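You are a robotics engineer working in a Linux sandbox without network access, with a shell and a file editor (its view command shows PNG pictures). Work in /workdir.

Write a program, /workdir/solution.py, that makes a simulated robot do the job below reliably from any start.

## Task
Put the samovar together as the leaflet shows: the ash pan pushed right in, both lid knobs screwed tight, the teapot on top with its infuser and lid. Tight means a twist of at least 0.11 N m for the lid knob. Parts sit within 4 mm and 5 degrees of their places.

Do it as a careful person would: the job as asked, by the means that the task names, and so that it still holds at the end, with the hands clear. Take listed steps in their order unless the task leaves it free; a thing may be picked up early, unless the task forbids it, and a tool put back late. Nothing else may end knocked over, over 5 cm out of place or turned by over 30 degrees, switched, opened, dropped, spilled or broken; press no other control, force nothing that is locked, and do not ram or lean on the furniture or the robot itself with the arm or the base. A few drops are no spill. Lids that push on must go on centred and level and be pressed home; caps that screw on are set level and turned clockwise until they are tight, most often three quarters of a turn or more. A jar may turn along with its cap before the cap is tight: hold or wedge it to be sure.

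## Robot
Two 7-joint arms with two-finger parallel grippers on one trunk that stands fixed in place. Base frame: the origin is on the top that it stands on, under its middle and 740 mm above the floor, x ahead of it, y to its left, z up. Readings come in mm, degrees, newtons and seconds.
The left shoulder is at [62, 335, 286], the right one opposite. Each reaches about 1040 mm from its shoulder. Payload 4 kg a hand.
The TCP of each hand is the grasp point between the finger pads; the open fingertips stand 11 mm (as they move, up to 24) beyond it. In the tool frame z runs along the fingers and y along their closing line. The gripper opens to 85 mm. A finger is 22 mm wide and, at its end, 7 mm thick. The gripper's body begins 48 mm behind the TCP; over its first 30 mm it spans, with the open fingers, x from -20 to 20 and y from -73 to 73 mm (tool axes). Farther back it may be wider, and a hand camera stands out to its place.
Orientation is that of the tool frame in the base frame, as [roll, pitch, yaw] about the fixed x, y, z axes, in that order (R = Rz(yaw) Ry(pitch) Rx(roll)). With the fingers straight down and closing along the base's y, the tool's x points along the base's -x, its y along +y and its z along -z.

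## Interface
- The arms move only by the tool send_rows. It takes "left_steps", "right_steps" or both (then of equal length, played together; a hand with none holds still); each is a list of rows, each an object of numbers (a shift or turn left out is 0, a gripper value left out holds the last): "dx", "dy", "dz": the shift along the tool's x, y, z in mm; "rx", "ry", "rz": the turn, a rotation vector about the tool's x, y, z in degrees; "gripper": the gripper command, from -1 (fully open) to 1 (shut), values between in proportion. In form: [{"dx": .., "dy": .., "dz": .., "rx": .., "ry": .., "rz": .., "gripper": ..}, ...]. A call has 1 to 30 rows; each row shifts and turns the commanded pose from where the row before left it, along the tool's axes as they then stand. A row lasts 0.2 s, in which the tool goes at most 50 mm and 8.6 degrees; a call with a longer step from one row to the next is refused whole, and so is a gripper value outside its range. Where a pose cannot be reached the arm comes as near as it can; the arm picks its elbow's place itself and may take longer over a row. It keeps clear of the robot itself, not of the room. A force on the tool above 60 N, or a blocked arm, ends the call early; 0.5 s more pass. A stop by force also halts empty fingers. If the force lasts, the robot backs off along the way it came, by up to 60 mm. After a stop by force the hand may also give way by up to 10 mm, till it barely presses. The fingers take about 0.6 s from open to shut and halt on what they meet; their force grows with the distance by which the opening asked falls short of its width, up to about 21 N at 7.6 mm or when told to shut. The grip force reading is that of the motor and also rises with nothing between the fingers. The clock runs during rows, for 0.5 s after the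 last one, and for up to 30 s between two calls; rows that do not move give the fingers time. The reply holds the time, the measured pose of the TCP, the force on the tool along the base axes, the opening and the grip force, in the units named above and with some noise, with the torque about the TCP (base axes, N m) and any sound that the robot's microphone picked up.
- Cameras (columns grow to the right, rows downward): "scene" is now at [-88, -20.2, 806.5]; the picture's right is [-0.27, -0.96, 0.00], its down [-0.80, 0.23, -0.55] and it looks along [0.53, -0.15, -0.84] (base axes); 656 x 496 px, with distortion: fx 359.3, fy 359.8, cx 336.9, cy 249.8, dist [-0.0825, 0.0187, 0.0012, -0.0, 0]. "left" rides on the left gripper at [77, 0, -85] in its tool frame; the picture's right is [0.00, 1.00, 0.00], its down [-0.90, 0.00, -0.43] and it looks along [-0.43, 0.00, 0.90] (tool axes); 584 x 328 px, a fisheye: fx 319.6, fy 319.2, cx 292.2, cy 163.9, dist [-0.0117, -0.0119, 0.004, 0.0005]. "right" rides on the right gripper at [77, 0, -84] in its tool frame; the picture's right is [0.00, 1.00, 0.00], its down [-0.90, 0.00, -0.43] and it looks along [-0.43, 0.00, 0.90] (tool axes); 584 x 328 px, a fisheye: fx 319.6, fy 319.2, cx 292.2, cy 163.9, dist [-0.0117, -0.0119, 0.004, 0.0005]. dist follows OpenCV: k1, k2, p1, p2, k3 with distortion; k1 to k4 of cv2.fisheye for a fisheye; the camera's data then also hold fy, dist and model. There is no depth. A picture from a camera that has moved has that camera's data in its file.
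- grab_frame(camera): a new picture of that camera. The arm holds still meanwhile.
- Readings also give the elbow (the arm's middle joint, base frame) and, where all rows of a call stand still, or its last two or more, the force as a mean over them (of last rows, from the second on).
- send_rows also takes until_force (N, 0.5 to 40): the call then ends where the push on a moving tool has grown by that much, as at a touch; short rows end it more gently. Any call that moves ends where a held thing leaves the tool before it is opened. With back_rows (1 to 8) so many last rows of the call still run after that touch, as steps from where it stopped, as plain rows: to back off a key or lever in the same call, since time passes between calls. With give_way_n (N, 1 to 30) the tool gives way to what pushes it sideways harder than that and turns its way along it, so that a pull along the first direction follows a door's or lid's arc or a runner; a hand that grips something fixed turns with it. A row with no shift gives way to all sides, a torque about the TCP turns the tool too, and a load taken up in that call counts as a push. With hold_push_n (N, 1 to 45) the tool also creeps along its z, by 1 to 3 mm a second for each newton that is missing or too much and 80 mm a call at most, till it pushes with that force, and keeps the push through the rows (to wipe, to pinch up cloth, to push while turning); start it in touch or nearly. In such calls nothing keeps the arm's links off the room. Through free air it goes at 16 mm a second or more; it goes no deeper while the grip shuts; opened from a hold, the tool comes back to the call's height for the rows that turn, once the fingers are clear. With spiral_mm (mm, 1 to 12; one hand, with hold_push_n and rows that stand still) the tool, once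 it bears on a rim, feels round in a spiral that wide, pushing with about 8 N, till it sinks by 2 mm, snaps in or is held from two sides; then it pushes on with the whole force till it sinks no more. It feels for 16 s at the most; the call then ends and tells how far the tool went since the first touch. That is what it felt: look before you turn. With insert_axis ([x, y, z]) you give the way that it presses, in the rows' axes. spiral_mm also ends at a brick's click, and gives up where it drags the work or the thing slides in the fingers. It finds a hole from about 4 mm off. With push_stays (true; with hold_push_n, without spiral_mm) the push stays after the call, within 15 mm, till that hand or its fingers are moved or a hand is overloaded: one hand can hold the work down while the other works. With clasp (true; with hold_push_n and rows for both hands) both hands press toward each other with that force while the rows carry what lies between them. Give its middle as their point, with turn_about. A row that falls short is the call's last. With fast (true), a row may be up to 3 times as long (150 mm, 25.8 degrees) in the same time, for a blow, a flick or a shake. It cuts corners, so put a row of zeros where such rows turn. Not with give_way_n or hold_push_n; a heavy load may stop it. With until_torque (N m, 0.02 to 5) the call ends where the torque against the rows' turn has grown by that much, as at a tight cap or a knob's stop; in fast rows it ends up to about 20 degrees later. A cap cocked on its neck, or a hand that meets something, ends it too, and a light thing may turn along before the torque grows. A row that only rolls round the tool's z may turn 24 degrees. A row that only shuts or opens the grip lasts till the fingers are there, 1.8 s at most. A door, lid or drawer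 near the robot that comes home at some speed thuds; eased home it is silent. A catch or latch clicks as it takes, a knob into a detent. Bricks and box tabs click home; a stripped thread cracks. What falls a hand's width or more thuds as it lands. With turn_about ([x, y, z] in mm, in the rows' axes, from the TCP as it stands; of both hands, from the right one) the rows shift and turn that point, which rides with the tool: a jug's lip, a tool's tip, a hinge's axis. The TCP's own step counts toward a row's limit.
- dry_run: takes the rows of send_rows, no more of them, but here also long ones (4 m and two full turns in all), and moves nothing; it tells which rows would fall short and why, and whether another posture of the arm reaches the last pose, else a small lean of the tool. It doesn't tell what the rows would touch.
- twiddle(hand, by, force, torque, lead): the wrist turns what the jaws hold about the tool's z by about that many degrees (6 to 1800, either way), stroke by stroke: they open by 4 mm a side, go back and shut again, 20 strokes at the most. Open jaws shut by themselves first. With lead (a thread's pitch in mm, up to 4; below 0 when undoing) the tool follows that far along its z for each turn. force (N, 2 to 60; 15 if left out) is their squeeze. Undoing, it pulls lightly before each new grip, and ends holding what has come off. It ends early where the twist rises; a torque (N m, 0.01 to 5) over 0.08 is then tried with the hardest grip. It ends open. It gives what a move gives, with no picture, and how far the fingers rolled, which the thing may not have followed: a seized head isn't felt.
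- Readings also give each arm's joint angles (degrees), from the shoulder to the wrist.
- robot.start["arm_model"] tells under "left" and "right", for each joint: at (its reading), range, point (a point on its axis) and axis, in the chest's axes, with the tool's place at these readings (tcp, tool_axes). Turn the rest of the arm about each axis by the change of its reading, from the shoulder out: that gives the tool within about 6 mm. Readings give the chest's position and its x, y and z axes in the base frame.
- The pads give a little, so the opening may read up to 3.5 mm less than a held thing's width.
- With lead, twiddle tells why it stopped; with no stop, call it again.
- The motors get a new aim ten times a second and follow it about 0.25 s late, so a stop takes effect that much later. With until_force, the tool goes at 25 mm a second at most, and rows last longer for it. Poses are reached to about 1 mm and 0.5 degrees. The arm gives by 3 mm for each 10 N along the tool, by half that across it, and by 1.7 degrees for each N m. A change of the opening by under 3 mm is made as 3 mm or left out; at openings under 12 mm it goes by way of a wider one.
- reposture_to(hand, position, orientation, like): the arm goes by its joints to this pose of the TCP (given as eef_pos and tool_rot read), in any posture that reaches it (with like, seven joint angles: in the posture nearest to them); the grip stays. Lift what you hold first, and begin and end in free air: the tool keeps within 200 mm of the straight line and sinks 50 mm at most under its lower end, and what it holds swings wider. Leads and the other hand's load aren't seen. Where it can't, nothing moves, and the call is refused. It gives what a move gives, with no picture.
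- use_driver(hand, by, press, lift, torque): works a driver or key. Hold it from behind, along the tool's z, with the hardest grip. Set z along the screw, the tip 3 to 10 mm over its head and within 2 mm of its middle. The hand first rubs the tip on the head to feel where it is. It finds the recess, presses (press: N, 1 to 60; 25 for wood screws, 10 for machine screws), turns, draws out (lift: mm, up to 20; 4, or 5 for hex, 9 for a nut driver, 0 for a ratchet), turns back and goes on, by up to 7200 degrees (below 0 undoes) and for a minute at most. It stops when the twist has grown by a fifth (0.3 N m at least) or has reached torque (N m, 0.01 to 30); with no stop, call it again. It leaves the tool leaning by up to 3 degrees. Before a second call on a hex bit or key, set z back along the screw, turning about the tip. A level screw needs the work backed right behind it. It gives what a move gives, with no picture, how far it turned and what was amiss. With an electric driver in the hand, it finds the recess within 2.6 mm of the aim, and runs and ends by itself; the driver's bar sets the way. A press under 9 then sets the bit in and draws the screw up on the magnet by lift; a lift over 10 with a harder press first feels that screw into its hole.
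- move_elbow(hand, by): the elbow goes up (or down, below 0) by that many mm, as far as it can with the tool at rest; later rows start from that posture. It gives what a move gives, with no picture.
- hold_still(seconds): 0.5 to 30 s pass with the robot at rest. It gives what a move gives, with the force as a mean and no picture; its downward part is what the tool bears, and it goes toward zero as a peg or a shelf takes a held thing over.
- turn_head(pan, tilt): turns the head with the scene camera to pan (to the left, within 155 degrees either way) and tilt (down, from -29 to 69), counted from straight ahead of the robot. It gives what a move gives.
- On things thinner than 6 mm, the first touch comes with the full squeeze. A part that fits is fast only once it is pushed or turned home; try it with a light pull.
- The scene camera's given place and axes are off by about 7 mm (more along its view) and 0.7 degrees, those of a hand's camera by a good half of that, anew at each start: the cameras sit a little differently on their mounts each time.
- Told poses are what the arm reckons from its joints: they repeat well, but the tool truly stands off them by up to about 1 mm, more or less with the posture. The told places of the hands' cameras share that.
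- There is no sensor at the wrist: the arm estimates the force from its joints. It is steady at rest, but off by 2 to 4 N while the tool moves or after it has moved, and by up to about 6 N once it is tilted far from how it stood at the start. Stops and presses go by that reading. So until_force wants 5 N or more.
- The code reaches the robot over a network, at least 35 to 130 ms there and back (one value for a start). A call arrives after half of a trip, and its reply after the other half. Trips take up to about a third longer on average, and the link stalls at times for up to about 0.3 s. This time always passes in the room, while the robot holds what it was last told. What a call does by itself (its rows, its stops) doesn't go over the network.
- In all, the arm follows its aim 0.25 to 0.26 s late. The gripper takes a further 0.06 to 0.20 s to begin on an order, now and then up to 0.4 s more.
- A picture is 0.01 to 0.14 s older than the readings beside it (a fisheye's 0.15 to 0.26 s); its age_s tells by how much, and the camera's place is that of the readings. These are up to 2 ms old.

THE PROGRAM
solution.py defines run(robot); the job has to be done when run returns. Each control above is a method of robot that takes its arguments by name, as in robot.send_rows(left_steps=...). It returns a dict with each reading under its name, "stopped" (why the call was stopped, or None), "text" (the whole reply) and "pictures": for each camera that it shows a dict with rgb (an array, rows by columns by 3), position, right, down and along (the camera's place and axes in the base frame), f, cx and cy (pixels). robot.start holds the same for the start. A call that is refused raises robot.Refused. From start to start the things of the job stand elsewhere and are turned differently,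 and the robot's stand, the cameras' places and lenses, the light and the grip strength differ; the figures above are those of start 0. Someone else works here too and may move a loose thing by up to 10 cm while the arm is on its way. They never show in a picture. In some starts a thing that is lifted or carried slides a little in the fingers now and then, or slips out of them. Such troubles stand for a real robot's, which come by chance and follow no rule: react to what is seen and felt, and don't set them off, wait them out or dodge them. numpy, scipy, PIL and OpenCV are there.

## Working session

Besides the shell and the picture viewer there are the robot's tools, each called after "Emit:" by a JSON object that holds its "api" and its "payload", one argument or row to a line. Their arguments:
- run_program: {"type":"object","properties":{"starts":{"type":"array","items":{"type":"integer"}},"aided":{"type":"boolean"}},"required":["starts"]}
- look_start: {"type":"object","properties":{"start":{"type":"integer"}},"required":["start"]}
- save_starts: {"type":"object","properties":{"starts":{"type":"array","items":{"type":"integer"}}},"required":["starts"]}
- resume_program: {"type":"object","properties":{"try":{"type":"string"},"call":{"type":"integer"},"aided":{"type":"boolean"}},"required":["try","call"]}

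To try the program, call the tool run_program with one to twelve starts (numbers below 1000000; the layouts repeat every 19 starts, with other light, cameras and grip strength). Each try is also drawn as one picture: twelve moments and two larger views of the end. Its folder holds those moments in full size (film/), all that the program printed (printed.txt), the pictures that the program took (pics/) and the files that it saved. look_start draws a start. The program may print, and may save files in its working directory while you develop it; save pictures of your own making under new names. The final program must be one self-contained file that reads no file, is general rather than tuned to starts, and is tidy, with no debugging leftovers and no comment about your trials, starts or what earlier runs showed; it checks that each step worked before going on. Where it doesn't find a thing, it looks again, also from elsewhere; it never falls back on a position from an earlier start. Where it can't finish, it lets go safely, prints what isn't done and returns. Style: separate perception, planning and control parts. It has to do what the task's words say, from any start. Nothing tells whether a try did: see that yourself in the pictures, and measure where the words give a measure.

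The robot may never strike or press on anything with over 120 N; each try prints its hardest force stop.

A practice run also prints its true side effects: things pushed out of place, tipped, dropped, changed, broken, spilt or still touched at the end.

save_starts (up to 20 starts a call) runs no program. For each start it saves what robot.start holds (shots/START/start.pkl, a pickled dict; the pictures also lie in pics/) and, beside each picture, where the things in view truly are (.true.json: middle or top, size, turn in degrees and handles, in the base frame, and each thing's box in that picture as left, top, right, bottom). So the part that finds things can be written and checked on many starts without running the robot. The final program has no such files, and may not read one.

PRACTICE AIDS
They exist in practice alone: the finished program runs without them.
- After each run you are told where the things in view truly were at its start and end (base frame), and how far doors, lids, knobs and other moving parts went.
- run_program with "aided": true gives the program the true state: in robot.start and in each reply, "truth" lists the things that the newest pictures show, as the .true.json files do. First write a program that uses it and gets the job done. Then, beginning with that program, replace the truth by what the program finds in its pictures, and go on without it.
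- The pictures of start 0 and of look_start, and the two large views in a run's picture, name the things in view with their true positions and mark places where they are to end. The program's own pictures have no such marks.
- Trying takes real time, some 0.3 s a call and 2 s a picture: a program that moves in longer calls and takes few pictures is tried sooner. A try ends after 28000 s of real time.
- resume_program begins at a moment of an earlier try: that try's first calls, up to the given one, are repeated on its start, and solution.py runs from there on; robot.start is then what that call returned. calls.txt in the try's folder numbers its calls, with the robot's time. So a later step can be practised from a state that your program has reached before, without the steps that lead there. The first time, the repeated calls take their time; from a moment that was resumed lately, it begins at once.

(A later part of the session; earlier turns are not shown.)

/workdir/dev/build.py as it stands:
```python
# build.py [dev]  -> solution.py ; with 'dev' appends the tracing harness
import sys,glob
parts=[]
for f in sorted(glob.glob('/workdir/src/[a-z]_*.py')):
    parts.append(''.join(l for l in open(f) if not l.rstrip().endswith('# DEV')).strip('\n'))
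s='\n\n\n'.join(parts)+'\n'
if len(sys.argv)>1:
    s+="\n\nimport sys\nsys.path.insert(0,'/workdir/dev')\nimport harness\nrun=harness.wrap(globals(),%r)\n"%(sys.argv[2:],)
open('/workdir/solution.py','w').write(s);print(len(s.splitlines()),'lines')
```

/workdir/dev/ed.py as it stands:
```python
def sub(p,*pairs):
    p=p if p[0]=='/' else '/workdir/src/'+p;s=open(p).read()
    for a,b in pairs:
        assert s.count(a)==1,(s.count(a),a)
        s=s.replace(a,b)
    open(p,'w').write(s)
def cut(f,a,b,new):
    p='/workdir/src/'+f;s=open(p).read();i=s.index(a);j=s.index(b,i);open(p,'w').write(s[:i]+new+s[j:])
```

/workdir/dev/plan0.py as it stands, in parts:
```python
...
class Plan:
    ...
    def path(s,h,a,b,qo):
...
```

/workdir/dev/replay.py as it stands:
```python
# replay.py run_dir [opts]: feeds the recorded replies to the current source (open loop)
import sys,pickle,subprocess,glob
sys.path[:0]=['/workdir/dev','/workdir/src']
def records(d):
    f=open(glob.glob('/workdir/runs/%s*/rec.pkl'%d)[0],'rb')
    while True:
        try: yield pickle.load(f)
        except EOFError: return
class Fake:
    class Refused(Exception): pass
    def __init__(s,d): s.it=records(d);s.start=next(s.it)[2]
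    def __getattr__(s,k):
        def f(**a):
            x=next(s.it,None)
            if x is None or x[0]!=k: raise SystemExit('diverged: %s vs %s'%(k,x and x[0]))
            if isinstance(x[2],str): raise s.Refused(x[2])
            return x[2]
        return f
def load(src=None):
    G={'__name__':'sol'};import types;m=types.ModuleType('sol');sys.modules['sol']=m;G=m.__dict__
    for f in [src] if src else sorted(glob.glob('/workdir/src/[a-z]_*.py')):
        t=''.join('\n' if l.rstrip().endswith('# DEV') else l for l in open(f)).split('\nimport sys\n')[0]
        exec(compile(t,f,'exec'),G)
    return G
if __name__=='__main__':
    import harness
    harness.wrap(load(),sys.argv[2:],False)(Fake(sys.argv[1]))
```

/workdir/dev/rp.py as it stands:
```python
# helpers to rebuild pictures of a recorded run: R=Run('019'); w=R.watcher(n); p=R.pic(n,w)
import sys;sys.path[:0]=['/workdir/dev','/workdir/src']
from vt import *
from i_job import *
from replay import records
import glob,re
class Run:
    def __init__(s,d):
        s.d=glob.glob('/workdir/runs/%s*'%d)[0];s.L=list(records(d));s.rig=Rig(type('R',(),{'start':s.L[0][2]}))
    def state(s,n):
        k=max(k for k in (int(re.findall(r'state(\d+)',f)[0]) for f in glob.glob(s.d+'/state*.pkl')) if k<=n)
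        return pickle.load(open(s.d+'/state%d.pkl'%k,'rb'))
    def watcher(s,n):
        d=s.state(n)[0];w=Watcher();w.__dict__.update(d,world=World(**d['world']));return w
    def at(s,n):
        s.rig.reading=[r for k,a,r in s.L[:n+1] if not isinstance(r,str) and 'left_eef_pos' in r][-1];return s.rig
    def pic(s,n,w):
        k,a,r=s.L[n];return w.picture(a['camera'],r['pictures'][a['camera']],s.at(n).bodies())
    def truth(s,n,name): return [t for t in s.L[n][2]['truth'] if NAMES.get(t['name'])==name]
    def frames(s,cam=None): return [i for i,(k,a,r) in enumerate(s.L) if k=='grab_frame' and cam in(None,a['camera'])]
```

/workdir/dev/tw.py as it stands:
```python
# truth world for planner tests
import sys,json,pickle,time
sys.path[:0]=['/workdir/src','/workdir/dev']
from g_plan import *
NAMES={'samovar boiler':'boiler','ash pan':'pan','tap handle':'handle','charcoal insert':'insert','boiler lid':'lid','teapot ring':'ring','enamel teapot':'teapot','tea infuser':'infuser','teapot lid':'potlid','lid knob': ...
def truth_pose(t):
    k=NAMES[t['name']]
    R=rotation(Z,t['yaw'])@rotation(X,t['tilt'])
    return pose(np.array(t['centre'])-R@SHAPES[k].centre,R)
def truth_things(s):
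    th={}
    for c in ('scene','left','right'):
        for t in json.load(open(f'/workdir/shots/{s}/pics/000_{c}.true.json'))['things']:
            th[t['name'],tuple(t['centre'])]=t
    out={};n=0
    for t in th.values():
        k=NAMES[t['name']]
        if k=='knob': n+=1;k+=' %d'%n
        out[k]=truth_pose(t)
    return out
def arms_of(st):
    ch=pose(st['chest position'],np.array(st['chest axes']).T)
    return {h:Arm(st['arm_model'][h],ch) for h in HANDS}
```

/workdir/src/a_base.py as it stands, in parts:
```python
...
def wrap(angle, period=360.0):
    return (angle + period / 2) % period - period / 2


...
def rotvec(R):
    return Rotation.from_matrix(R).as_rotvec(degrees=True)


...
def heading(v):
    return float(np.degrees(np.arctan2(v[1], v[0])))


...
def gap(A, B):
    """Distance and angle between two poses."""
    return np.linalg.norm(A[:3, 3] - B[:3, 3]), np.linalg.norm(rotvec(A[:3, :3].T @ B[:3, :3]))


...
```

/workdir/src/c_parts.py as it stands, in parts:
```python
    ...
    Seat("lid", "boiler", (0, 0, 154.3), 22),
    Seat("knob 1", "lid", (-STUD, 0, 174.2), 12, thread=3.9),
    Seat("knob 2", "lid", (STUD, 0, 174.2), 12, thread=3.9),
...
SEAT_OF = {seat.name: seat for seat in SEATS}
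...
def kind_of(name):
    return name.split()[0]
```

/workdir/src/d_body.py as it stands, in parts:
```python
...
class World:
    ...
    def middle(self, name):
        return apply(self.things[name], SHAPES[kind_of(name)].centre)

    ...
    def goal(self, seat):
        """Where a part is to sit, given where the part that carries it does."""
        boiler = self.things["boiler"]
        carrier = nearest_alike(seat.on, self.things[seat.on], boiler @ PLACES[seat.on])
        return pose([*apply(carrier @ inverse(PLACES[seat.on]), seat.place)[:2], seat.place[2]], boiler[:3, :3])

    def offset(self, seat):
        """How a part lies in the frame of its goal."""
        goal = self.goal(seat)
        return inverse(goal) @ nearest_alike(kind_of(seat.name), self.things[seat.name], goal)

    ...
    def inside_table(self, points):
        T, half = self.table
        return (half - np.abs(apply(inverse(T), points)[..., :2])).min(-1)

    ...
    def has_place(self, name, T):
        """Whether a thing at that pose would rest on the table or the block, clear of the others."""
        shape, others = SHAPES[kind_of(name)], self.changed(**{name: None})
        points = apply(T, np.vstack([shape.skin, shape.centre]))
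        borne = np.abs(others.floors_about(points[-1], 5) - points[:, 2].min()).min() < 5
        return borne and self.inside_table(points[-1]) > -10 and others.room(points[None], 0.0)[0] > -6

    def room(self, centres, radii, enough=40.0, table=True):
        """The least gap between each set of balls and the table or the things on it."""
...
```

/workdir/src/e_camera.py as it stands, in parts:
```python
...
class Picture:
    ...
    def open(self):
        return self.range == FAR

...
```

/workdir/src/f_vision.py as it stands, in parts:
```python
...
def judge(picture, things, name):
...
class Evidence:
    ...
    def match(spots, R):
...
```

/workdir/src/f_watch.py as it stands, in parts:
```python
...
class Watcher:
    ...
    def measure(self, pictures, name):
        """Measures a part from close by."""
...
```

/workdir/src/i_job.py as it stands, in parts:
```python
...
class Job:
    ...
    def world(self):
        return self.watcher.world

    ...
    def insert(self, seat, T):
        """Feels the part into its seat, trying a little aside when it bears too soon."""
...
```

```bash
cd /workdir && cat > /tmp/e.py <<'EOF'
import sys;sys.path.insert(0,'/workdir/dev')
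from ed import *
sub('d_body.py',
('''        return borne and self.inside_table(points[-1]) > -10 and others.room(points[None], 0.0)[0] > -6
''','''        room = others.room(points[:, None], 0.0)
        return borne and self.inside_table(points[-1]) > -10 and room.min() > -6 and np.median(room) > 2
'''))
EOF
python3 /tmp/e.py; cat > /tmp/t.py <<'EOF'
from rp import *
import time
np.set_printoptions(suppress=True,linewidth=200,precision=2)
def vec(T): return np.r_[T[:3,3],rotvec(T[:3,:3])]
for run in ['020_start4','020_start8','020_start11','020_start2']:
    R=Run(run);L=open(R.d+'/printed.txt').read().split('\n')
    for l in L:
        m=re.match(r'\[(\d+) .*inspect (knob \d|\w+) ',l)
        if not m: continue
        n=int(m[1]);name=m[2]
        st=min(k for k in (int(re.findall(r'state(\d+)',f)[0]) for f in glob.glob(R.d+'/state*.pkl')) if k>=n)
        w=R.watcher(st);w.world.fitted=set(w.world.fitted)|{name};w.lost.discard(name)
        if name not in w.world.things or gap(w.world.things[name],w.world.goal(SEAT_OF[name]))[0]>10: w.world.things[name]=w.world.goal(SEAT_OF[name])
        fr=[i for i in R.frames() if i<=n][-2:]
        ps=[R.pic(i,w) for i in fr];t0=time.time()
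        try: w.measure(ps,name)
        except Trouble as e: print(run,name,e);continue
        t=min(R.truth(fr[-1],kind_of(name)),key=lambda t:np.linalg.norm(w.world.middle(name)-t['centre']))
        print(run,n,name,vec(w.world.offset(SEAT_OF[name])),'err',w.world.middle(name)-t['centre'],round(wrap(heading(w.world.things[name][:3,0])-t['yaw'],180),1),[round(judge(p,w.world.things,name).quality,2) for p in ps],'%.1fs'%(time.time()-t0), vec(w.world.offset(SEAT_OF['lid']))[5].round(1) if 'knob' in name else '')
EOF
dev/py /tmp/t.py
```

```text
Traceback (most recent call last):
  File "/tmp/t.py", line 18, in <module>
    t=min(R.truth(fr[-1],kind_of(name)),key=lambda t:np.linalg.norm(w.world.middle(name)-t['centre']))
          ~~~~~~~^^^^^^^^^^^^^^^^^^^^^^
  File "/workdir/dev/rp.py", line 19, in truth
    def truth(s,n,name): return [t for t in s.L[n][2]['truth'] if NAMES.get(t['name'])==name]
                                                                  ^^^^^^^^^
AttributeError: 'list' object has no attribute 'get'
```

```bash
cd /workdir && sed -i 's/^import glob,re/import glob,re\nfrom harness import NAMES as TN/; s/if NAMES.get(t/if TN.get(t/' dev/rp.py && dev/py /tmp/t.py
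```

```text
020_start4 93 pan [ 1.33 -2.28  0.   -0.    0.   -0.77] err [-0.59  0.54  0.6 ] -0.7 [np.float64(0.64), np.float64(0.31)] 0.9s 
020_start4 123 handle [ 0.01 -0.21 -0.   -0.    0.   -1.79] err [-0.14  0.07 -0.5 ] -1.7 [np.float64(0.47), np.float64(0.57)] 0.5s 
020_start4 150 insert [-0.03 -0.36 -0.    0.    0.    0.  ] err [-0.08 -0.93  0.2 ] 52.7 [np.float64(0.81), np.float64(0.78)] 0.2s 
020_start4 178 lid [-0.02 -0.43 -0.    0.    0.    0.12] err [-0.45 -0.05  0.05] -0.1 [np.float64(0.76), np.float64(0.78)] 1.2s 
020_start4 233 knob 1 [-0.83  0.04 -0.   -0.   -0.    0.  ] err [-1.08 -0.04 -1.4 ] 45.0 [np.float64(0.52), np.float64(0.58)] 0.2s -3.0
020_start8 89 pan [ 0.33 -0.68 -0.    0.    0.   -0.52] err [-0.9 -0.7 -0.4] -0.5 [np.float64(0.74), np.float64(0.64)] 0.9s 
020_start8 122 handle [-0.34 -0.28 -0.   -0.   -0.   -0.42] err [ 0.76 -0.75 -0.5 ] -0.2 [np.float64(0.65), np.float64(0.64)] 0.4s 
020_start8 149 insert [ 0.21 -1.01 -0.   -0.    0.    0.  ] err [ 0.49 -0.53  0.2 ] -44.7 [np.float64(0.76), np.float64(0.63)] 0.2s 
020_start8 179 lid [-0.84  2.28  0.   -0.   -0.    6.17] err [ 0.09 -0.15  0.05] 0.1 [np.float64(0.62), np.float64(0.54)] 1.3s 
020_start8 knob 1 the knob 1 is not at its seat
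020_start8 knob 1 the knob 1 is not at its seat
020_start11 63 pan [-0.55 -1.26  0.    0.   -0.   -0.26] err [-0.46 -0.28 -0.4 ] 0.7 [np.float64(0.64), np.float64(0.65)] 0.8s 
020_start11 92 handle [-0.51  0.01 -0.   -0.   -0.   -1.43] err [ 0.52  0.11 -0.5 ] -1.5 [np.float64(0.63), np.float64(0.64)] 0.4s 
020_start11 204 insert [ 0.4  -0.35  0.   -0.   -0.    0.  ] err [-0.18  0.08  0.2 ] -79.5 [np.float64(0.8), np.float64(0.76)] 0.2s 
020_start11 235 lid [ 0.04  1.01 -0.    0.   -0.   -0.65] err [-0.16  0.55  0.05] 0.2 [np.float64(0.72), np.float64(0.77)] 1.3s 
020_start11 313 knob 1 [-1.22  0.01  0.    0.    0.   -0.  ] err [-0.23 -0.22 -1.4 ] -17.0 [np.float64(0.57), np.float64(0.56)] 0.2s -0.6
020_start11 392 knob 2 [-0.49  0.02  0.   -0.   -0.    0.  ] err [-0.07  0.1  -1.4 ] 56.6 [np.float64(0.43), np.float64(0.46)] 0.3s -2.3
020_start11 421 ring [ 0.05  0.26  0.    0.   -0.   -0.  ] err [-1.07 -0.55  0.05] -32.7 [np.float64(0.33), np.float64(0.5)] 0.3s 
020_start2 113 pan [ 0.12 -1.34  0.    0.   -0.   -0.41] err [-0.26 -0.19  0.6 ] -0.4 [np.float64(0.69), np.float64(0.67)] 0.9s 
020_start2 143 handle [ 0.05  0.74 -0.    0.    0.   -0.62] err [ 0.02 -0.21 -0.5 ] -0.7 [np.float64(0.6), np.float64(0.58)] 0.5s 
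020_start2 170 insert [ 0.13 -0.02 -0.    0.   -0.   -0.  ] err [ 1.16 -0.34  0.2 ] 67.7 [np.float64(0.79), np.float64(0.71)] 0.2s 
020_start2 198 lid [ 0.4  -0.2  -0.   -0.    0.    0.13] err [ 1.52 -0.8   0.05] 0.4 [np.float64(0.68), np.float64(0.67)] 1.3s 
020_start2 255 knob 1 [-1.29  0.03  0.    0.   -0.    0.  ] err [-0.3  -0.47 -1.4 ] -3.4 [np.float64(0.58), np.float64(0.49)] 0.3s -1.5
020_start2 knob 2 the knob 2 is not at its seat
020_start2 ring the ring is not at its seat
```

```bash
cd /workdir && cat dev/vt.py; dev/log 020_start2 255 420 | grep -v "\] send" | grep -v "LOOK AT\|changed \[\]" | cut -c1-150 | head -40
```

```text
# vision test helpers
from tw import *
from f_vision import *
import warnings;warnings.simplefilter('ignore')
np.set_printoptions(suppress=True,linewidth=200,precision=2)
tabs=pickle.load(open('/workdir/dev/tables.pkl','rb'))
def start(s): return pickle.load(open(f'/workdir/shots/{s}/start.pkl','rb'))
def masked(cam,data,A,q,op,tool=None,mount=np.eye(4)):
    p=Picture(cam,data,mount)
    for h in HANDS:
        b=A[h].balls(q[h],op[h])
        if h==cam:
            p.hide_balls(b[:14]);p.range[p.outline_of(fingers_shape(op[h]),tool if tool is not None else A[h].tool_pose(q[h]),5)]=0
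        else: p.hide_balls(b)
    return p
def start_pic(s,cam):
    st=start(s);A=arms_of(st)
    return masked(cam,st['pictures'][cam],A,{h:np.array(st[h+'_joint angles']) for h in HANDS},{h:85. for h in HANDS})
def overlay(p,things,names=None,sc=2,col=(0,255,0)):
    im=cv2.resize((255*p.rgb[...,::-1]**.8).astype(np.uint8),None,fx=sc,fy=sc,interpolation=cv2.INTER_CUBIC)
    im[cv2.resize(p.open.astype(np.uint8),None,fx=sc,fy=sc,interpolation=0)==0,0]=120
    for n in names or things:
        if n in('mast','wall','head'): continue
        e=Edges(p,things,n)
        for u,w in zip((e.pixels+.5)*sc-.5,e.worth): cv2.circle(im,(int(u[0]*16),int(u[1]*16)),10,col if w>.2 else (255,0,255),-1,cv2.LINE_AA,4)
    return im
def crop(p,things,n,S=300,txt=''):
    sh=SHAPES[kind_of(n)];T=things[n];e=Edges(p,things,n)
    P=p.project(apply(T,sh.hull));c=(P.max(0)+P.min(0))/2;h=(P.max(0)-P.min(0)).max()*.6+4;sc=S/2/h
    M=np.array([[sc,0,S/2-sc*c[0]],[0,sc,S/2-sc*c[1]]])
    im=cv2.warpAffine((255*p.rgb[...,::-1]**.7).astype(np.uint8),M,(S,S),flags=cv2.INTER_CUBIC)
    for u,w in zip(e.pixels@M[:,:2].T+M[:,2],e.worth): cv2.circle(im,(int(u[0]*16),int(u[1]*16)),13,(0,255,0) if w>.2 else (255,0,255),-1,cv2.LINE_AA,4)
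    for i,t in enumerate(txt.split('\n')): cv2.putText(im,t,(3,13+14*i),0,.45,(0,0,0),3);cv2.putText(im,t,(3,13+14*i),0,.45,(0,255,255),1)
    return im
def sheet(ims,cols,out='/tmp/m.png'):
    H=max(i.shape[0] for i in ims);W=max(i.shape[1] for i in ims)
    ims=[cv2.copyMakeBorder(i,0,H-i.shape[0],0,W-i.shape[1],0) for i in ims];ims=ims+[ims[0]*0]*(-len(ims)%cols)
    cv2.imwrite(out,np.vstack([np.hstack(ims[i:i+cols]) for i in range(0,len(ims),cols)]))
[255 t490] samovar moved [1.99 3.6 2.69] 0.71/0.86/0.96 <lid [0.6 -1.1 0.] yaw 2.1 tilt 0.0/0>
[255 t490] inspect knob 1 True off [-0.98 1.86 -0.33 0.02 -1.34 -0.] 1.00/0.74/0.76 1.00/0.59/0.76 <knob 1 [-0.4 -0.5 -1.7] yaw - tilt 1.3/0>
[255 t490] STATE knob 2
[256 t490] TAKE knob 2 right table [191. -121.] lean 45 w 21.4 cost 50 [-2. 58. 0. 74. -12. 92. -12.] [19. 47. -28. 109. -2. 69. 150.]
[262 t499] measure knob 2 [378.1 -255.5 11.2] 1.00/0.78/0.96 1.00/0.69/0.96 <knob 2 [-0.9 0.5 0.2] yaw - tilt 89.7/90>
[266 t503] in fingers knob 2 [-0.78 0.03 1.07 -0.06 -0.56 -0.06] px 0.27 0.90/0.51/0.87 op 22.0 <knob 2 [-0.9 -0.4 0.2] yaw - tilt 89.7/90>
[272 t516] in fingers knob 2 [-0.28 -0.28 0.92 -0.1 0. -0.16] px 0.82 0.90/0.89/0.94 op 22.0 <knob 2 [-0.1 -0.1 0.1] yaw - tilt 0.1/0>
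[279 t523] measure knob 2 [174.7 -125.5 16.4] 1.00/0.71/0.96 1.00/0.82/0.96 <knob 2 [-0.3 -0.5 -0.6] yaw - tilt 0.0/0>
[279 t523] STATE knob 2
[280 t523] TAKE knob 2 left seat lean 0 w 21.4 cost 20 [76. 34. -0. 98. 0. 48. 89.] [34. 8. 0. 109. -0. 63. 95.]
[288 t539] measure knob 2 [174.8 -125.3 16.4] 1.00/0.51/0.87 1.00/0.86/0.92 <knob 2 [-0.2 -0.3 -0.6] yaw - tilt 0.0/0>
[292 t542] in fingers knob 2 [-0.79 -0.22 0.74 0.07 -0.03 0.] px 0.60 0.90/0.91/0.94 op 22.0 <knob 2 [-0.2 -0.2 -0.6] yaw - tilt 0.1/0>
[297 t549] in fingers knob 2 [-1.04 0.02 0.89 -0.02 0.82 -0.] px 0.46 0.91/0.87/0.80 op 22.0 <knob 2 [0.4 -0.8 0.4] yaw - tilt 0.2/0>
[297 t549] samovar moved [0.04 0.01 -0.96] 0.75/0.83/0.90 <lid [0.4 -1. 0.] yaw 0.5 tilt 0.0/0>
[301 t564] in fingers knob 2 [-1. -0.25 0.57 0.01 0.76 0.01] px 0.45 0.89/0.80/0.87 op 22.0 <knob 2 [1. 0.5 0.4] yaw - tilt 0.3/0>
[301 t564] samovar moved [-0.09 -0.11 0.46] 0.82/0.87/0.95 <lid [0. -1. 0.] yaw 0.9 tilt 0.0/0>
[303 t568] inserted knob 2 short 4.1
[304 t632] twiddle [341. 141.7 215.4] [-4. 15. -45. 113. 12. 56. 147.] {'stopped': None, 'time_s': 631.6, 'fingers rolled': 1030.0, 'strokes': 6}
[305 t646] twiddle [341.7 139.4 214.8] [-8. 17. -52. 112. 16. 57. 130.] {'stopped': 'the twist at the wrist rose to the torque asked for', 'time_s': 6
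[310 t649] samovar moved [-1.46 -1.78 -0.11] 0.74/0.86/0.96 <lid [0.3 -1.3 0.] yaw -1.2 tilt 0.0/0>
[310 t649] inspect knob 2 True off [0.42 0.56 1.59 0.12 0.37 0.] 1.00/0.83/0.63 1.00/0.80/0.55 <knob 2 [-0. -1. 0.2] yaw - tilt 0.4/0>
[310 t649] STATE ring
[311 t649] TAKE ring left seat lean 0 w 57.6 cost 9 [4. 33. -0. 103. 0. 44. 146.] [43. 5. 0. 114. -0. 61. 147.]
[317 t657] measure ring [508.5 295. 15.9] 1.00/0.79/0.97 1.00/0.81/0.97 <ring [0.5 0. -0.1] yaw - tilt 0.0/0>
[321 t661] in fingers ring [0.3 -0.04 0.28 0.2 0.11 -0.] px 0.89 0.88/0.76/0.96 op 56.3 <ring [0.5 -0.1 -0.1] yaw - tilt 0.1/0>
[326 t669] in fingers ring [-0.03 0.01 -0.09 0.55 0.15 -0.] px 1.09 0.88/0.78/0.79 op 56.3 <ring [0.6 -0.2 -0.4] yaw - tilt 0.2/0>
[326 t669] samovar moved [0.87 -0.19 -0.59] 0.76/0.93/0.96 <insert [0.3 -2.2 0.2] yaw - tilt 0.0/0>
[328 t671] in fingers ring [0.05 -0.41 -0.03 -0.03 0.11 -0.] px 0.97 0.88/0.75/0.62 op 56.3 <ring [0. -0.6 -0.1] yaw - tilt 0.2/0>
[328 t671] samovar moved [0.01 -0.01 -0.13] 0.70/0.99/0.94 <insert [0.3 -2.2 0.1] yaw - tilt 0.0/0>
[330 t675] inserted ring short 0.1
[335 t678] samovar moved [2.04 -0.9 -4.82] 0.76/0.76/0.92 <insert [2.6 -2.3 -0.1] yaw - tilt 0.0/0>
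[335 t678] inspect ring True off [-2.27 0.49 0.09 0.15 0.25 0.] 0.99/0.72/0.57 1.00/0.74/0.70 <ring [0.4 -0.3 0.1] yaw - tilt 0.3/0>
[335 t678] STATE teapot
[336 t678] TAKE teapot left seat lean 0 w 51.6 cost 12 [-10. 43. -0. 70. 0. 67. 143.] [43. 1. 0. 103. -0. 76. 107.]
teapot: the teapot lies otherwise than planned
[339 t683] STATE teapot
[340 t683] TAKE teapot left seat lean 0 w 51.6 cost 11 [-9. 43. -0. 70. 0. 67. 143.] [43. 1. 0. 103. -0. 76. -73.]
[346 t689] measure teapot [629.5 423.7 35.7] 1.00/0.84/0.98 1.00/0.81/0.97 <teapot [1.5 -0.3 -0.3] yaw -0.6 tilt 0.0/0>
[350 t693] in fingers teapot [-0.29 -0.03 0.57 0.15 0.94 0.18] px 0.62 0.92/0.81/0.97 op 50.0 <teapot [0.4 -0.2 -0.3] yaw -0.4 tilt 0.0/0>
[357 t710] in fingers teapot [0.47 0.1 -2.29 -0.15 -0.01 0.02] px 1.91 0.92/0.75/0.95 op 50.0 <teapot [0.7 0.1 0.3] yaw 0.3 tilt 0.2/0>
```

```bash
cd /workdir && sed -i 's/174.2), 12, thread=3.9/175.0), 12, thread=3.1/' src/c_parts.py && python3 dev/build.py dev && dev/py dev/simplan.py q 4
```

```text
2545 lines
== 4 boiler [354. 232.] slot faces -44 leaflet [398. 598.] parks -50.0 -20.0
  pan      left  [550. 125.  14.] lean    0 cost  10 ( 7  2) [(1, 79), (1, 65)]  plan 4.0 route 0.0 [24. 43. -0. 82.  0. 55. 11.] [ 25.  40.  -0.  89.   0.  51. -55.] 
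     brace 11 [ 12.  -3.   1. 123.   0.  60. 123.] y -32 route True
  joint travel time 194 bad 0
```

Emit:
{"api": "run_program", "payload": {
  "starts": [11,4,8,3],
  "aided": true
}}

```text
start 11: the program ran to its end; ended at 813 s after 412 calls; force stops 0; side effects: none; picture: runs/021_start11/film.png
truly, at the start (base frame, mm): samovar boiler middle [421.0, 38.0, 90.0], turned 139.0 degrees; ash pan middle [504.0, 187.0, 14.0], turned 28.0 degrees; tap handle middle [335.0, -107.0, 24.0], turned 172.0 degrees; charcoal insert middle [172.0, 135.0, 51.0], turned 79.0 degrees; boiler lid middle [106.0, -140.0, 16.0], turned 112.0 degrees; teapot ring middle [258.0, 170.0, 16.0], turned -177.0 degrees; enamel teapot middle [598.0, 431.0, 36.0], turned 139.0 degrees; tea infuser middle [647.0, 277.0, 26.0], turned 170.0 degrees; teapot lid middle [816.0, 236.0, 16.0], turned -3.0 degrees; lid knob middle [347.0, -255.0, 27.0], turned -54.0 degrees; lid knob middle [475.0, -145.0, 11.0], turned -115.0 degrees; samovar leaflet middle [274.0, 537.0, 133.0], turned 26.0 degrees; small parts block middle [356.0, -215.0, 15.0], turned 57.0 degrees
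truly, at the end (base frame, mm): samovar boiler middle [414.0, 30.0, 90.0], turned 139.0 degrees; ash pan middle [423.0, 104.0, 29.0], turned 138.0 degrees; tap handle middle [472.0, -21.0, 90.0], turned 139.0 degrees; boiler lid middle [382.0, 57.0, 170.0], turned 137.0 degrees; teapot ring middle [383.0, 56.0, 200.0], turned 171.0 degrees; enamel teapot middle [383.0, 55.0, 246.0], turned 139.0 degrees; tea infuser middle [382.0, 55.0, 268.0], turned 129.0 degrees; teapot lid middle [382.0, 55.0, 303.0], turned -29.0 degrees; lid knob middle [343.0, 95.0, 192.0], turned -76.0 degrees; lid knob middle [422.0, 19.0, 192.0], turned -51.0 degrees; samovar leaflet middle [274.0, 537.0, 133.0], turned 26.0 degrees
-0.1] F [-0.9 -0.6  3.5] op 51.1   
[379 t770 c75]     send left at [383.4  55.1 336.8] err [ 0.1 -0.3  0.1] F [0.  0.5 4. ] op 51.1   
[380 t772 c75]     send left at [383.4  54.9 307.8] err [ 0.1 -0.5  0.1] F [0.7 0.1 2.9] op 51.1   
[381 t774 c75]     send left at [383.6  54.8 302.7] err [ 0.3 -0.6  5. ] F [1.2 0.6 3.4] op 51.1  stopped in row 7 (left hand): the force on the tool changed by as much 
[381 t774 c75]   inserted infuser short -1.0
[386 t778 c76]   samovar moved [-0.13  0.18 -0.15] 0.45/0.90/0.76 <teapot est-true [ 1.2 -0.6 -0. ] yaw 0.4 tilt 0.0/0>
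[386 t778 c76]   inspect infuser None off [-0.83  0.51 -0.    0.   -0.    0.  ] 0.94/0.80/0.92 0.96/0.62/0.94 <infuser est-true [-0.3  0.1  0.1] yaw - tilt 0.0/0>
[386 t778 c76] STATE potlid
[387 t778 c77] TAKE potlid left seat lean 15 w 14.8 cost 26 [ 6. 58. -0. 49. -3. 58. 10.] [40.  4.  0. 95. -0. 67.  1.]
[392 t786 c77]     send left at [803.7 239.   68.8] err [ 0.4  0.  -0. ] F [-1.3  0.7  2.3] op 29.2   
[393 t786 c77]   measure potlid [815.3 235.9  15.2] 1.00/0.93/0.98 0.92/0.87/0.98 <potlid est-true [-0.7 -0.1 -0.8] yaw - tilt 0.0/0>
[395 t789 c77]     send left at [810.1 237.4  41. ] err [-0.   0.1 -0.8] F [0.6 0.3 2. ] op 29.2   
[401 t797 c77]   in fingers potlid [ 0.44  0.21 -1.66  0.    0.    0.  ] 0.51/0.82/0.93 op 14.8 <potlid est-true [-0.3 -0.1 -0.5] yaw - tilt 0.0/0>
[401 t797 c77]   samovar moved [ 0.16  0.4  -0.06] 0.38/0.84/0.66 <infuser est-true [-1.5  0.7  0.1] yaw - tilt 0.0/0>
[402 t799 c77]     send left at [378.5  58.6 340.9] err [ 0.2  0.3 -0. ] F [1.2 1.7 3.1] op 14.8   
[403 t799 c78]   in fingers potlid [ 0.53 -0.06 -2.    0.   -0.    0.  ] 0.52/0.81/0.93 op 14.8 <potlid est-true [-0.3 -0.  -0.5] yaw - tilt 0.0/0>
[403 t799 c78]   samovar moved [ 0.21 -0.46  0.06] 0.37/0.78/0.59 <infuser est-true [-1.8  1.6  0.1] yaw - tilt 0.0/0>
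[404 t800 c78]     send left at [378.   58.8 335.5] err [ 0.  -0.4 -0.3] F [0.3 0.5 2.4] op 14.8   
[405 t803 c78]     send left at [377.8  59.2 328.4] err [-0.2 -0.   7.1] F [-0.5  1.2  2.3] op 14.8  stopped in row 9 (left hand): the force on the tool changed by as much 
[405 t803 c78]   inserted potlid short 1.1
[410 t806 c78]   samovar moved [0.14 0.12 0.11] 0.45/0.86/0.76 <infuser est-true [0.  0.6 0.1] yaw - tilt 0.0/0>
[410 t806 c78]   inspect potlid None off [ 0.4   0.55 -0.    0.   -0.   -0.  ] 0.91/0.76/0.96 1.00/0.81/0.96 <potlid est-true [-0.6  0.5  0. ] yaw - tilt 0.0/0>
The samovar is assembled.
[412 t813 c79] END real 1743 s

start 4: the program ran to its end; ended at 1006 s after 508 calls; force stops 0; side effects: none; picture: runs/021_start4/film.png
truly, at the start (base frame, mm): samovar boiler middle [325.0, 202.0, 90.0], turned 46.0 degrees; ash pan middle [580.0, 89.0, 14.0], turned -125.0 degrees; tap handle middle [220.0, -15.0, 24.0], turned -149.0 degrees; charcoal insert middle [514.0, -49.0, 51.0], turned -23.0 degrees; boiler lid middle [138.0, -122.0, 16.0], turned 56.0 degrees; teapot ring middle [714.0, 192.0, 16.0], turned 125.0 degrees; enamel teapot middle [638.0, 438.0, 36.0], turned 88.0 degrees; tea infuser middle [504.0, 315.0, 26.0], turned 94.0 degrees; teapot lid middle [812.0, 306.0, 16.0], turned 21.0 degrees; lid knob middle [352.0, 1.0, 27.0], turned -95.0 degrees; lid knob middle [443.0, -16.0, 11.0], turned 41.0 degrees; small parts block middle [349.0, -13.0, 15.0], turned 45.0 degrees; samovar leaflet middle [398.0, 598.0, 133.0], turned 51.0 degrees
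truly, at the end (base frame, mm): samovar boiler middle [322.0, 206.0, 90.0], turned 47.0 degrees; ash pan middle [396.0, 195.0, 29.0], turned 47.0 degrees; tap handle middle [269.0, 149.0, 90.0], turned -133.0 degrees; boiler lid middle [352.0, 237.0, 170.0], turned 46.0 degrees; teapot ring middle [352.0, 236.0, 200.0], turned 62.0 degrees; enamel teapot middle [351.0, 234.0, 246.0], turned 47.0 degrees; tea infuser middle [350.0, 233.0, 268.0], turned 81.0 degrees; teapot lid middle [350.0, 233.0, 303.0], turned 9.0 degrees; lid knob middle [391.0, 276.0, 192.0], turned 86.0 degrees; lid knob middle [314.0, 197.0, 192.0], turned -164.0 degrees; samovar leaflet middle [398.0, 598.0, 133.0], turned 51.0 degrees
     send left at [351.5 233.8 336. ] err [ 0.1 -0.1 -0.1] F [-2.   0.6  0.8] op 50.8   
[475 t962 c265]     send left at [351.7 233.5 307.5] err [ 0.3 -0.4  0.4] F [-2.2  0.8  0.4] op 50.8   
[476 t964 c265]     send left at [351.7 233.6 302.3] err [ 0.3 -0.3  5.2] F [-2.3  0.9  0.8] op 50.8  stopped in row 7 (left hand): the force on the tool changed by as much 
[476 t964 c265]   inserted infuser short -0.8
[481 t968 c265]   samovar moved [-0.16  0.32  0.21] 0.45/0.83/0.95 <teapot est-true [-1.5 -0.9 -0. ] yaw -0.1 tilt 0.0/0>
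[481 t968 c266]   inspect infuser None off [-0.62 -0.51 -0.   -0.   -0.    0.  ] 0.93/0.68/0.93 0.96/0.67/0.93 <infuser est-true [-0.8  0.1  0.1] yaw - tilt 0.0/0>
[481 t968 c266] STATE potlid
[482 t968 c266] TAKE potlid left seat lean 15 w 14.8 cost 29 [-1. 57. -0. 52. -5. 57. 18.] [ 16. -12.   1. 109.  -3.  68.  14.]
[488 t979 c266]     send left at [799.5 308.9  69.2] err [ 0.4 -0.1  0.4] F [-1.5 -0.1  1. ] op 28.8   
[489 t979 c267]   measure potlid [811.2 305.9  15.2] 1.00/0.99/0.98 0.93/0.91/0.98 <potlid est-true [-0.8 -0.1 -0.8] yaw - tilt 0.0/0>
[491 t982 c267]     send left at [806.7 307.5  42.3] err [0.6 0.3 0.5] F [-1.8 -0.4  0.7] op 28.8   
[497 t991 c267]   in fingers potlid [ 0.77 -0.34 -2.86  0.   -0.    0.  ] 0.53/0.61/0.94 op 14.8 <potlid est-true [ 0.4 -0.3 -0.8] yaw - tilt 0.2/0>
[497 t991 c267]   samovar moved [-0.35  0.3   0.02] 0.37/0.89/0.90 <infuser est-true [-1.6  0.6  0.2] yaw - tilt 0.0/0>
[498 t993 c267]     send left at [345.5 236.3 338.8] err [ 0.1  0.4 -0.4] F [-1.3 -0.3  0.2] op 14.8   
[499 t993 c268]   in fingers potlid [ 0.62 -0.68 -2.28  0.   -0.    0.  ] 0.53/0.67/0.94 op 14.8 <potlid est-true [ 0.2 -0.3 -0.9] yaw - tilt 0.2/0>
[499 t993 c268]   samovar moved [ 0.19 -0.13  0.13] 0.36/0.87/0.95 <infuser est-true [-2.   0.7  0.2] yaw - tilt 0.0/0>
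[500 t994 c268]     send left at [344.5 234.9 336.9] err [-0.3 -0.7  0.1] F [-2.   0.   0.5] op 14.8   
[501 t997 c268]     send left at [344.7 235.4 329.7] err [-0.1 -0.2  7.4] F [-1.1 -0.2  1.5] op 14.8  stopped in row 8 (left hand): the force on the tool changed by as much 
[501 t997 c268]   inserted potlid short 1.4
[506 t1000 c268]   samovar moved [ 0.4   0.33 -0.19] 0.45/0.94/0.94 <infuser est-true [1.2 1.3 0.2] yaw - tilt 0.0/0>
[506 t1000 c269]   inspect potlid None off [-1.79  1.19 -0.   -0.   -0.   -0.  ] 0.93/0.71/0.97 1.00/0.67/0.97 <potlid est-true [-0.9  0.8  0. ] yaw - tilt 0.0/0>
The samovar is assembled.
[508 t1006 c269] END real 2193 s

start 8: the program ran to its end; ended at 819 s after 432 calls; force stops 0; side effects: none; picture: runs/021_start8/film.png
truly, at the start (base frame, mm): samovar boiler middle [324.0, 82.0, 90.0], turned 41.0 degrees; ash pan middle [505.0, 77.0, 14.0], turned -45.0 degrees; tap handle middle [333.0, -284.0, 24.0], turned 103.0 degrees; charcoal insert middle [343.0, -86.0, 51.0], turned 74.0 degrees; boiler lid middle [126.0, -138.0, 16.0], turned -105.0 degrees; teapot ring middle [470.0, 252.0, 16.0], turned -10.0 degrees; enamel teapot middle [626.0, 421.0, 36.0], turned 3.0 degrees; tea infuser middle [561.0, 171.0, 26.0], turned -3.0 degrees; teapot lid middle [800.0, 300.0, 16.0], turned 62.0 degrees; lid knob middle [361.0, -237.0, 11.0], turned 159.0 degrees; lid knob middle [485.0, -167.0, 11.0], turned -70.0 degrees; small parts block middle [362.0, -171.0, 15.0], turned 44.0 degrees; samovar leaflet middle [341.0, 510.0, 133.0], turned 48.0 degrees
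truly, at the end (base frame, mm): samovar boiler middle [321.0, 86.0, 90.0], turned 41.0 degrees; ash pan middle [393.0, 68.0, 30.0], turned 41.0 degrees; tap handle middle [263.0, 35.0, 90.0], turned -139.0 degrees; boiler lid middle [355.0, 114.0, 170.0], turned -141.0 degrees; teapot ring middle [355.0, 113.0, 200.0], turned -29.0 degrees; enamel teapot middle [356.0, 112.0, 246.0], turned 41.0 degrees; tea infuser middle [357.0, 111.0, 268.0], turned -19.0 degrees; teapot lid middle [357.0, 111.0, 303.0], turned -136.0 degrees; lid knob middle [312.0, 79.0, 192.0], turned -75.0 degrees; samovar leaflet middle [341.0, 510.0, 133.0], turned 48.0 degrees
 sight samovar scene True 0.69/0.90/0.93 <boiler est-true [ 2.4  0.  -0. ] yaw -0.1 tilt 0.0/0>
[392 t762 c72] LOOK AT [355.12 113.61 293.4 ]
[394 t768 c74]   sight samovar right True 0.55/0.93/0.83 <boiler est-true [ 2.4 -0.5 -0. ] yaw -0.1 tilt 0.0/0>
[399 t781 c74]   in fingers potlid [ 0.18 -0.28 -0.67  0.    0.    0.  ] 0.57/0.83/0.92 op 14.8 <potlid est-true [ 0.9 -0.9 -0.4] yaw - tilt 0.1/0>
[401 t785 c74]     send left at [ 180.5 -127.9   40.8] err [ 0.7 -0.1  5.6] F [-0.7  1.2  1.7] op 14.8  stopped in row 11 (left hand): the force on the tool changed by as muc 
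[406 t788 c74]   measure potlid [ 174.7 -124.8   15.2] 0.95/0.76/0.97 1.00/0.88/0.99 <potlid est-true [-0.3  0.2 -0.8] yaw - tilt 0.0/0>
[406 t788 c74] STATE potlid
[407 t788 c75] TAKE potlid left seat lean 0 w 14.8 cost 7 [ 76.  34.  -0.  98.   0.  48. 134.] [ 36.   8.   0.  88.  -0.  84. 133.]
[412 t794 c75]     send left at [ 174.8 -125.4   67.7] err [ 0.1  0.1 -0.3] F [ 0.  -0.9  2.7] op 28.9   
[413 t794 c75]   measure potlid [ 175.  -125.4   15.2] 1.00/0.91/0.97 0.97/0.74/0.93 <potlid est-true [-0.  -0.4 -0.8] yaw - tilt 0.0/0>
[415 t796 c75]     send left at [ 174.9 -125.2   39.9] err [-0.1  0.2 -0.1] F [ 0.3 -0.4  0.8] op 28.9   
[421 t804 c75]   in fingers potlid [ 0.   -0.03 -1.08  0.    0.    0.  ] 0.60/0.78/0.90 op 14.8 <potlid est-true [ 0.4  0.4 -0.4] yaw - tilt 0.1/0>
[421 t804 c76]   samovar moved [-0.01  2.3   0.66] 0.46/0.82/0.94 <infuser est-true [0.6 0.1 0.1] yaw - tilt 0.0/0>
[422 t806 c76]     send left at [357.4 111.2 338. ] err [ 0.   0.1 -0.9] F [-1.3 -0.2  1.9] op 14.8   
[423 t806 c76]   in fingers potlid [ 0.   -0.16 -1.05  0.    0.   -0.  ] 0.59/0.75/0.92 op 14.8 <potlid est-true [ 0.6  0.2 -0.4] yaw - tilt 0.2/0>
[423 t806 c76]   samovar moved [-0.09 -0.31 -0.21] 0.47/0.91/0.94 <infuser est-true [0.7 0.1 0.1] yaw - tilt 0.0/0>
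[424 t807 c76]     send left at [357.7 111.5 335.8] err [ 0.3  0.5 -0.1] F [-1.9 -0.4  0.9] op 14.8   
[425 t809 c76]     send left at [357.3 111.2 326.7] err [-0.1  0.2  5.3] F [-0.4 -0.5  1.9] op 14.8  stopped in row 10 (left hand): the force on the tool changed by as muc 
[425 t809 c76]   inserted potlid short -0.7
[430 t812 c76]   samovar moved [ 0.03  0.38 -0.28] 0.46/0.86/0.92 <infuser est-true [0.5 0.  0.1] yaw - tilt 0.0/0>
[430 t812 c77]   inspect potlid None off [0.22 0.01 0.   0.   0.   0.  ] 0.97/0.83/0.96 1.00/0.84/0.93 <potlid est-true [0.7 0.2 0.1] yaw - tilt 0.0/0>
The samovar is assembled.
[432 t819 c77] END real 1779 s

start 3: the program ran to its end; ended at 1097 s after 595 calls; force stops 0; side effects: none; picture: runs/021_start3/film.png
truly, at the start (base frame, mm): samovar boiler middle [326.0, 169.0, 90.0], turned -50.0 degrees; ash pan middle [579.0, 186.0, 14.0], turned 94.0 degrees; tap handle middle [448.0, -163.0, 24.0], turned 45.0 degrees; charcoal insert middle [580.0, 2.0, 51.0], turned -67.0 degrees; boiler lid middle [174.0, -60.0, 16.0], turned -10.0 degrees; teapot ring middle [397.0, 334.0, 16.0], turned -63.0 degrees; enamel teapot middle [592.0, 421.0, 36.0], turned 142.0 degrees; tea infuser middle [654.0, 255.0, 26.0], turned 46.0 degrees; teapot lid middle [520.0, 315.0, 16.0], turned 166.0 degrees; lid knob middle [358.0, -99.0, 11.0], turned 56.0 degrees; lid knob middle [484.0, 8.0, 11.0], turned 77.0 degrees; samovar leaflet middle [293.0, 567.0, 133.0], turned 61.0 degrees; small parts block middle [409.0, -146.0, 15.0], turned 48.0 degrees
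truly, at the end (base frame, mm): samovar boiler middle [306.0, 226.0, 90.0], turned -47.0 degrees; ash pan middle [290.0, 153.0, 30.0], turned -47.0 degrees; tap handle middle [252.0, 282.0, 90.0], turned 134.0 degrees; boiler lid middle [336.0, 195.0, 170.0], turned -51.0 degrees; teapot ring middle [334.0, 193.0, 200.0], turned -67.0 degrees; enamel teapot middle [334.0, 192.0, 246.0], turned -46.0 degrees; tea infuser middle [334.0, 191.0, 268.0], turned 15.0 degrees; teapot lid middle [334.0, 191.0, 303.0], turned 135.0 degrees; lid knob middle [301.0, 238.0, 192.0], turned -84.0 degrees; lid knob middle [371.0, 152.0, 192.0], turned 79.0 degrees; samovar leaflet middle [293.0, 567.0, 133.0], turned 61.0 degrees
 [334.8 190.9 336.9] err [ 0.2 -0.5  0.4] F [ 0.5  0.9 -0.9] op 52.1   
[562 t1058 c136]     send left at [334.4 190.9 307.8] err [-0.2 -0.5  0.3] F [ 1.   0.2 -0.5] op 52.1   
[563 t1060 c136]     send left at [334.6 191.1 302.6] err [-0.  -0.3  5.1] F [-0.2  0.1 -1.1] op 52.1  stopped in row 7 (left hand): the force on the tool changed by as much 
[563 t1060 c136]   inserted infuser short -0.9
[568 t1063 c136]   samovar moved [-0.41 -0.32  0.06] 0.46/0.75/0.89 <teapot est-true [-0.9  0.1 -0. ] yaw 0.2 tilt 0.0/0>
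[568 t1063 c137]   inspect infuser None off [ 0.98  0.34 -0.    0.    0.    0.  ] 0.93/0.79/0.91 0.96/0.44/0.94 <infuser est-true [ 0.8 -0.2  0.1] yaw - tilt 0.0/0>
[568 t1063 c137] STATE potlid
[569 t1063 c137] TAKE potlid left seat lean 0 w 14.8 cost 9 [  2.  33.   0. 100.  -0.  47. 133.] [ 27.  -1.   1.  98.   0.  83. 140.]
[575 t1072 c138]     send left at [520.1 315.5  67.4] err [-0.1  0.1 -0.6] F [ 1.1  1.7 -0.9] op 28.8   
[576 t1072 c138]   measure potlid [520.3 315.5  15.2] 1.00/0.92/0.97 0.95/0.82/0.96 <potlid est-true [ 0.3  0.5 -0.8] yaw - tilt 0.0/0>
[578 t1074 c138]     send left at [520.8 315.5  39.6] err [ 0.5 -0.  -0.4] F [ 0.8  1.1 -1.4] op 28.8   
[584 t1082 c138]   in fingers potlid [-0.   -0.09 -1.31 -0.   -0.   -0.  ] 0.57/0.77/0.88 op 14.8 <potlid est-true [ 0.5  0.3 -0.8] yaw - tilt 0.0/0>
[584 t1082 c138]   samovar moved [0.37 0.67 0.01] 0.46/0.79/0.89 <infuser est-true [0.2 0.1 0.2] yaw - tilt 0.0/0>
[585 t1084 c138]     send left at [334.9 191.2 338.7] err [ 0.2 -0.1 -0.1] F [ 2.2  0.3 -2.3] op 14.8   
[586 t1084 c138]   in fingers potlid [ 0.   -0.07 -1.13  0.   -0.   -0.  ] 0.57/0.73/0.87 op 14.8 <potlid est-true [ 0.3  0.1 -0.5] yaw - tilt 0.1/0>
[586 t1084 c139]   samovar moved [ 0.28 -0.37 -0.05] 0.46/0.83/0.91 <infuser est-true [-0.  -0.4  0.2] yaw - tilt 0.0/0>
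[587 t1085 c139]     send left at [335.  190.1 335.8] err [ 0.5 -0.6 -0. ] F [ 1.2  1.9 -2. ] op 14.8   
[588 t1088 c139]     send left at [334.7 191.  326.4] err [0.2 0.3 5.1] F [0.2 1.6 0.5] op 14.8  stopped in row 9 (left hand): the force on the tool changed by as much 
[588 t1088 c139]   inserted potlid short -0.9
[593 t1091 c139]   samovar moved [ 0.    0.12 -0.01] 0.46/0.82/0.91 <infuser est-true [ 0.  -0.1  0.2] yaw - tilt 0.0/0>
[593 t1091 c140]   inspect potlid None off [ 0.39  0.19 -0.    0.    0.   -0.  ] 0.94/0.72/0.95 1.00/0.83/0.96 <potlid est-true [ 0.4 -0.2  0. ] yaw - tilt 0.0/0>
The samovar is assembled.
[595 t1097 c140] END real 2342 s
```

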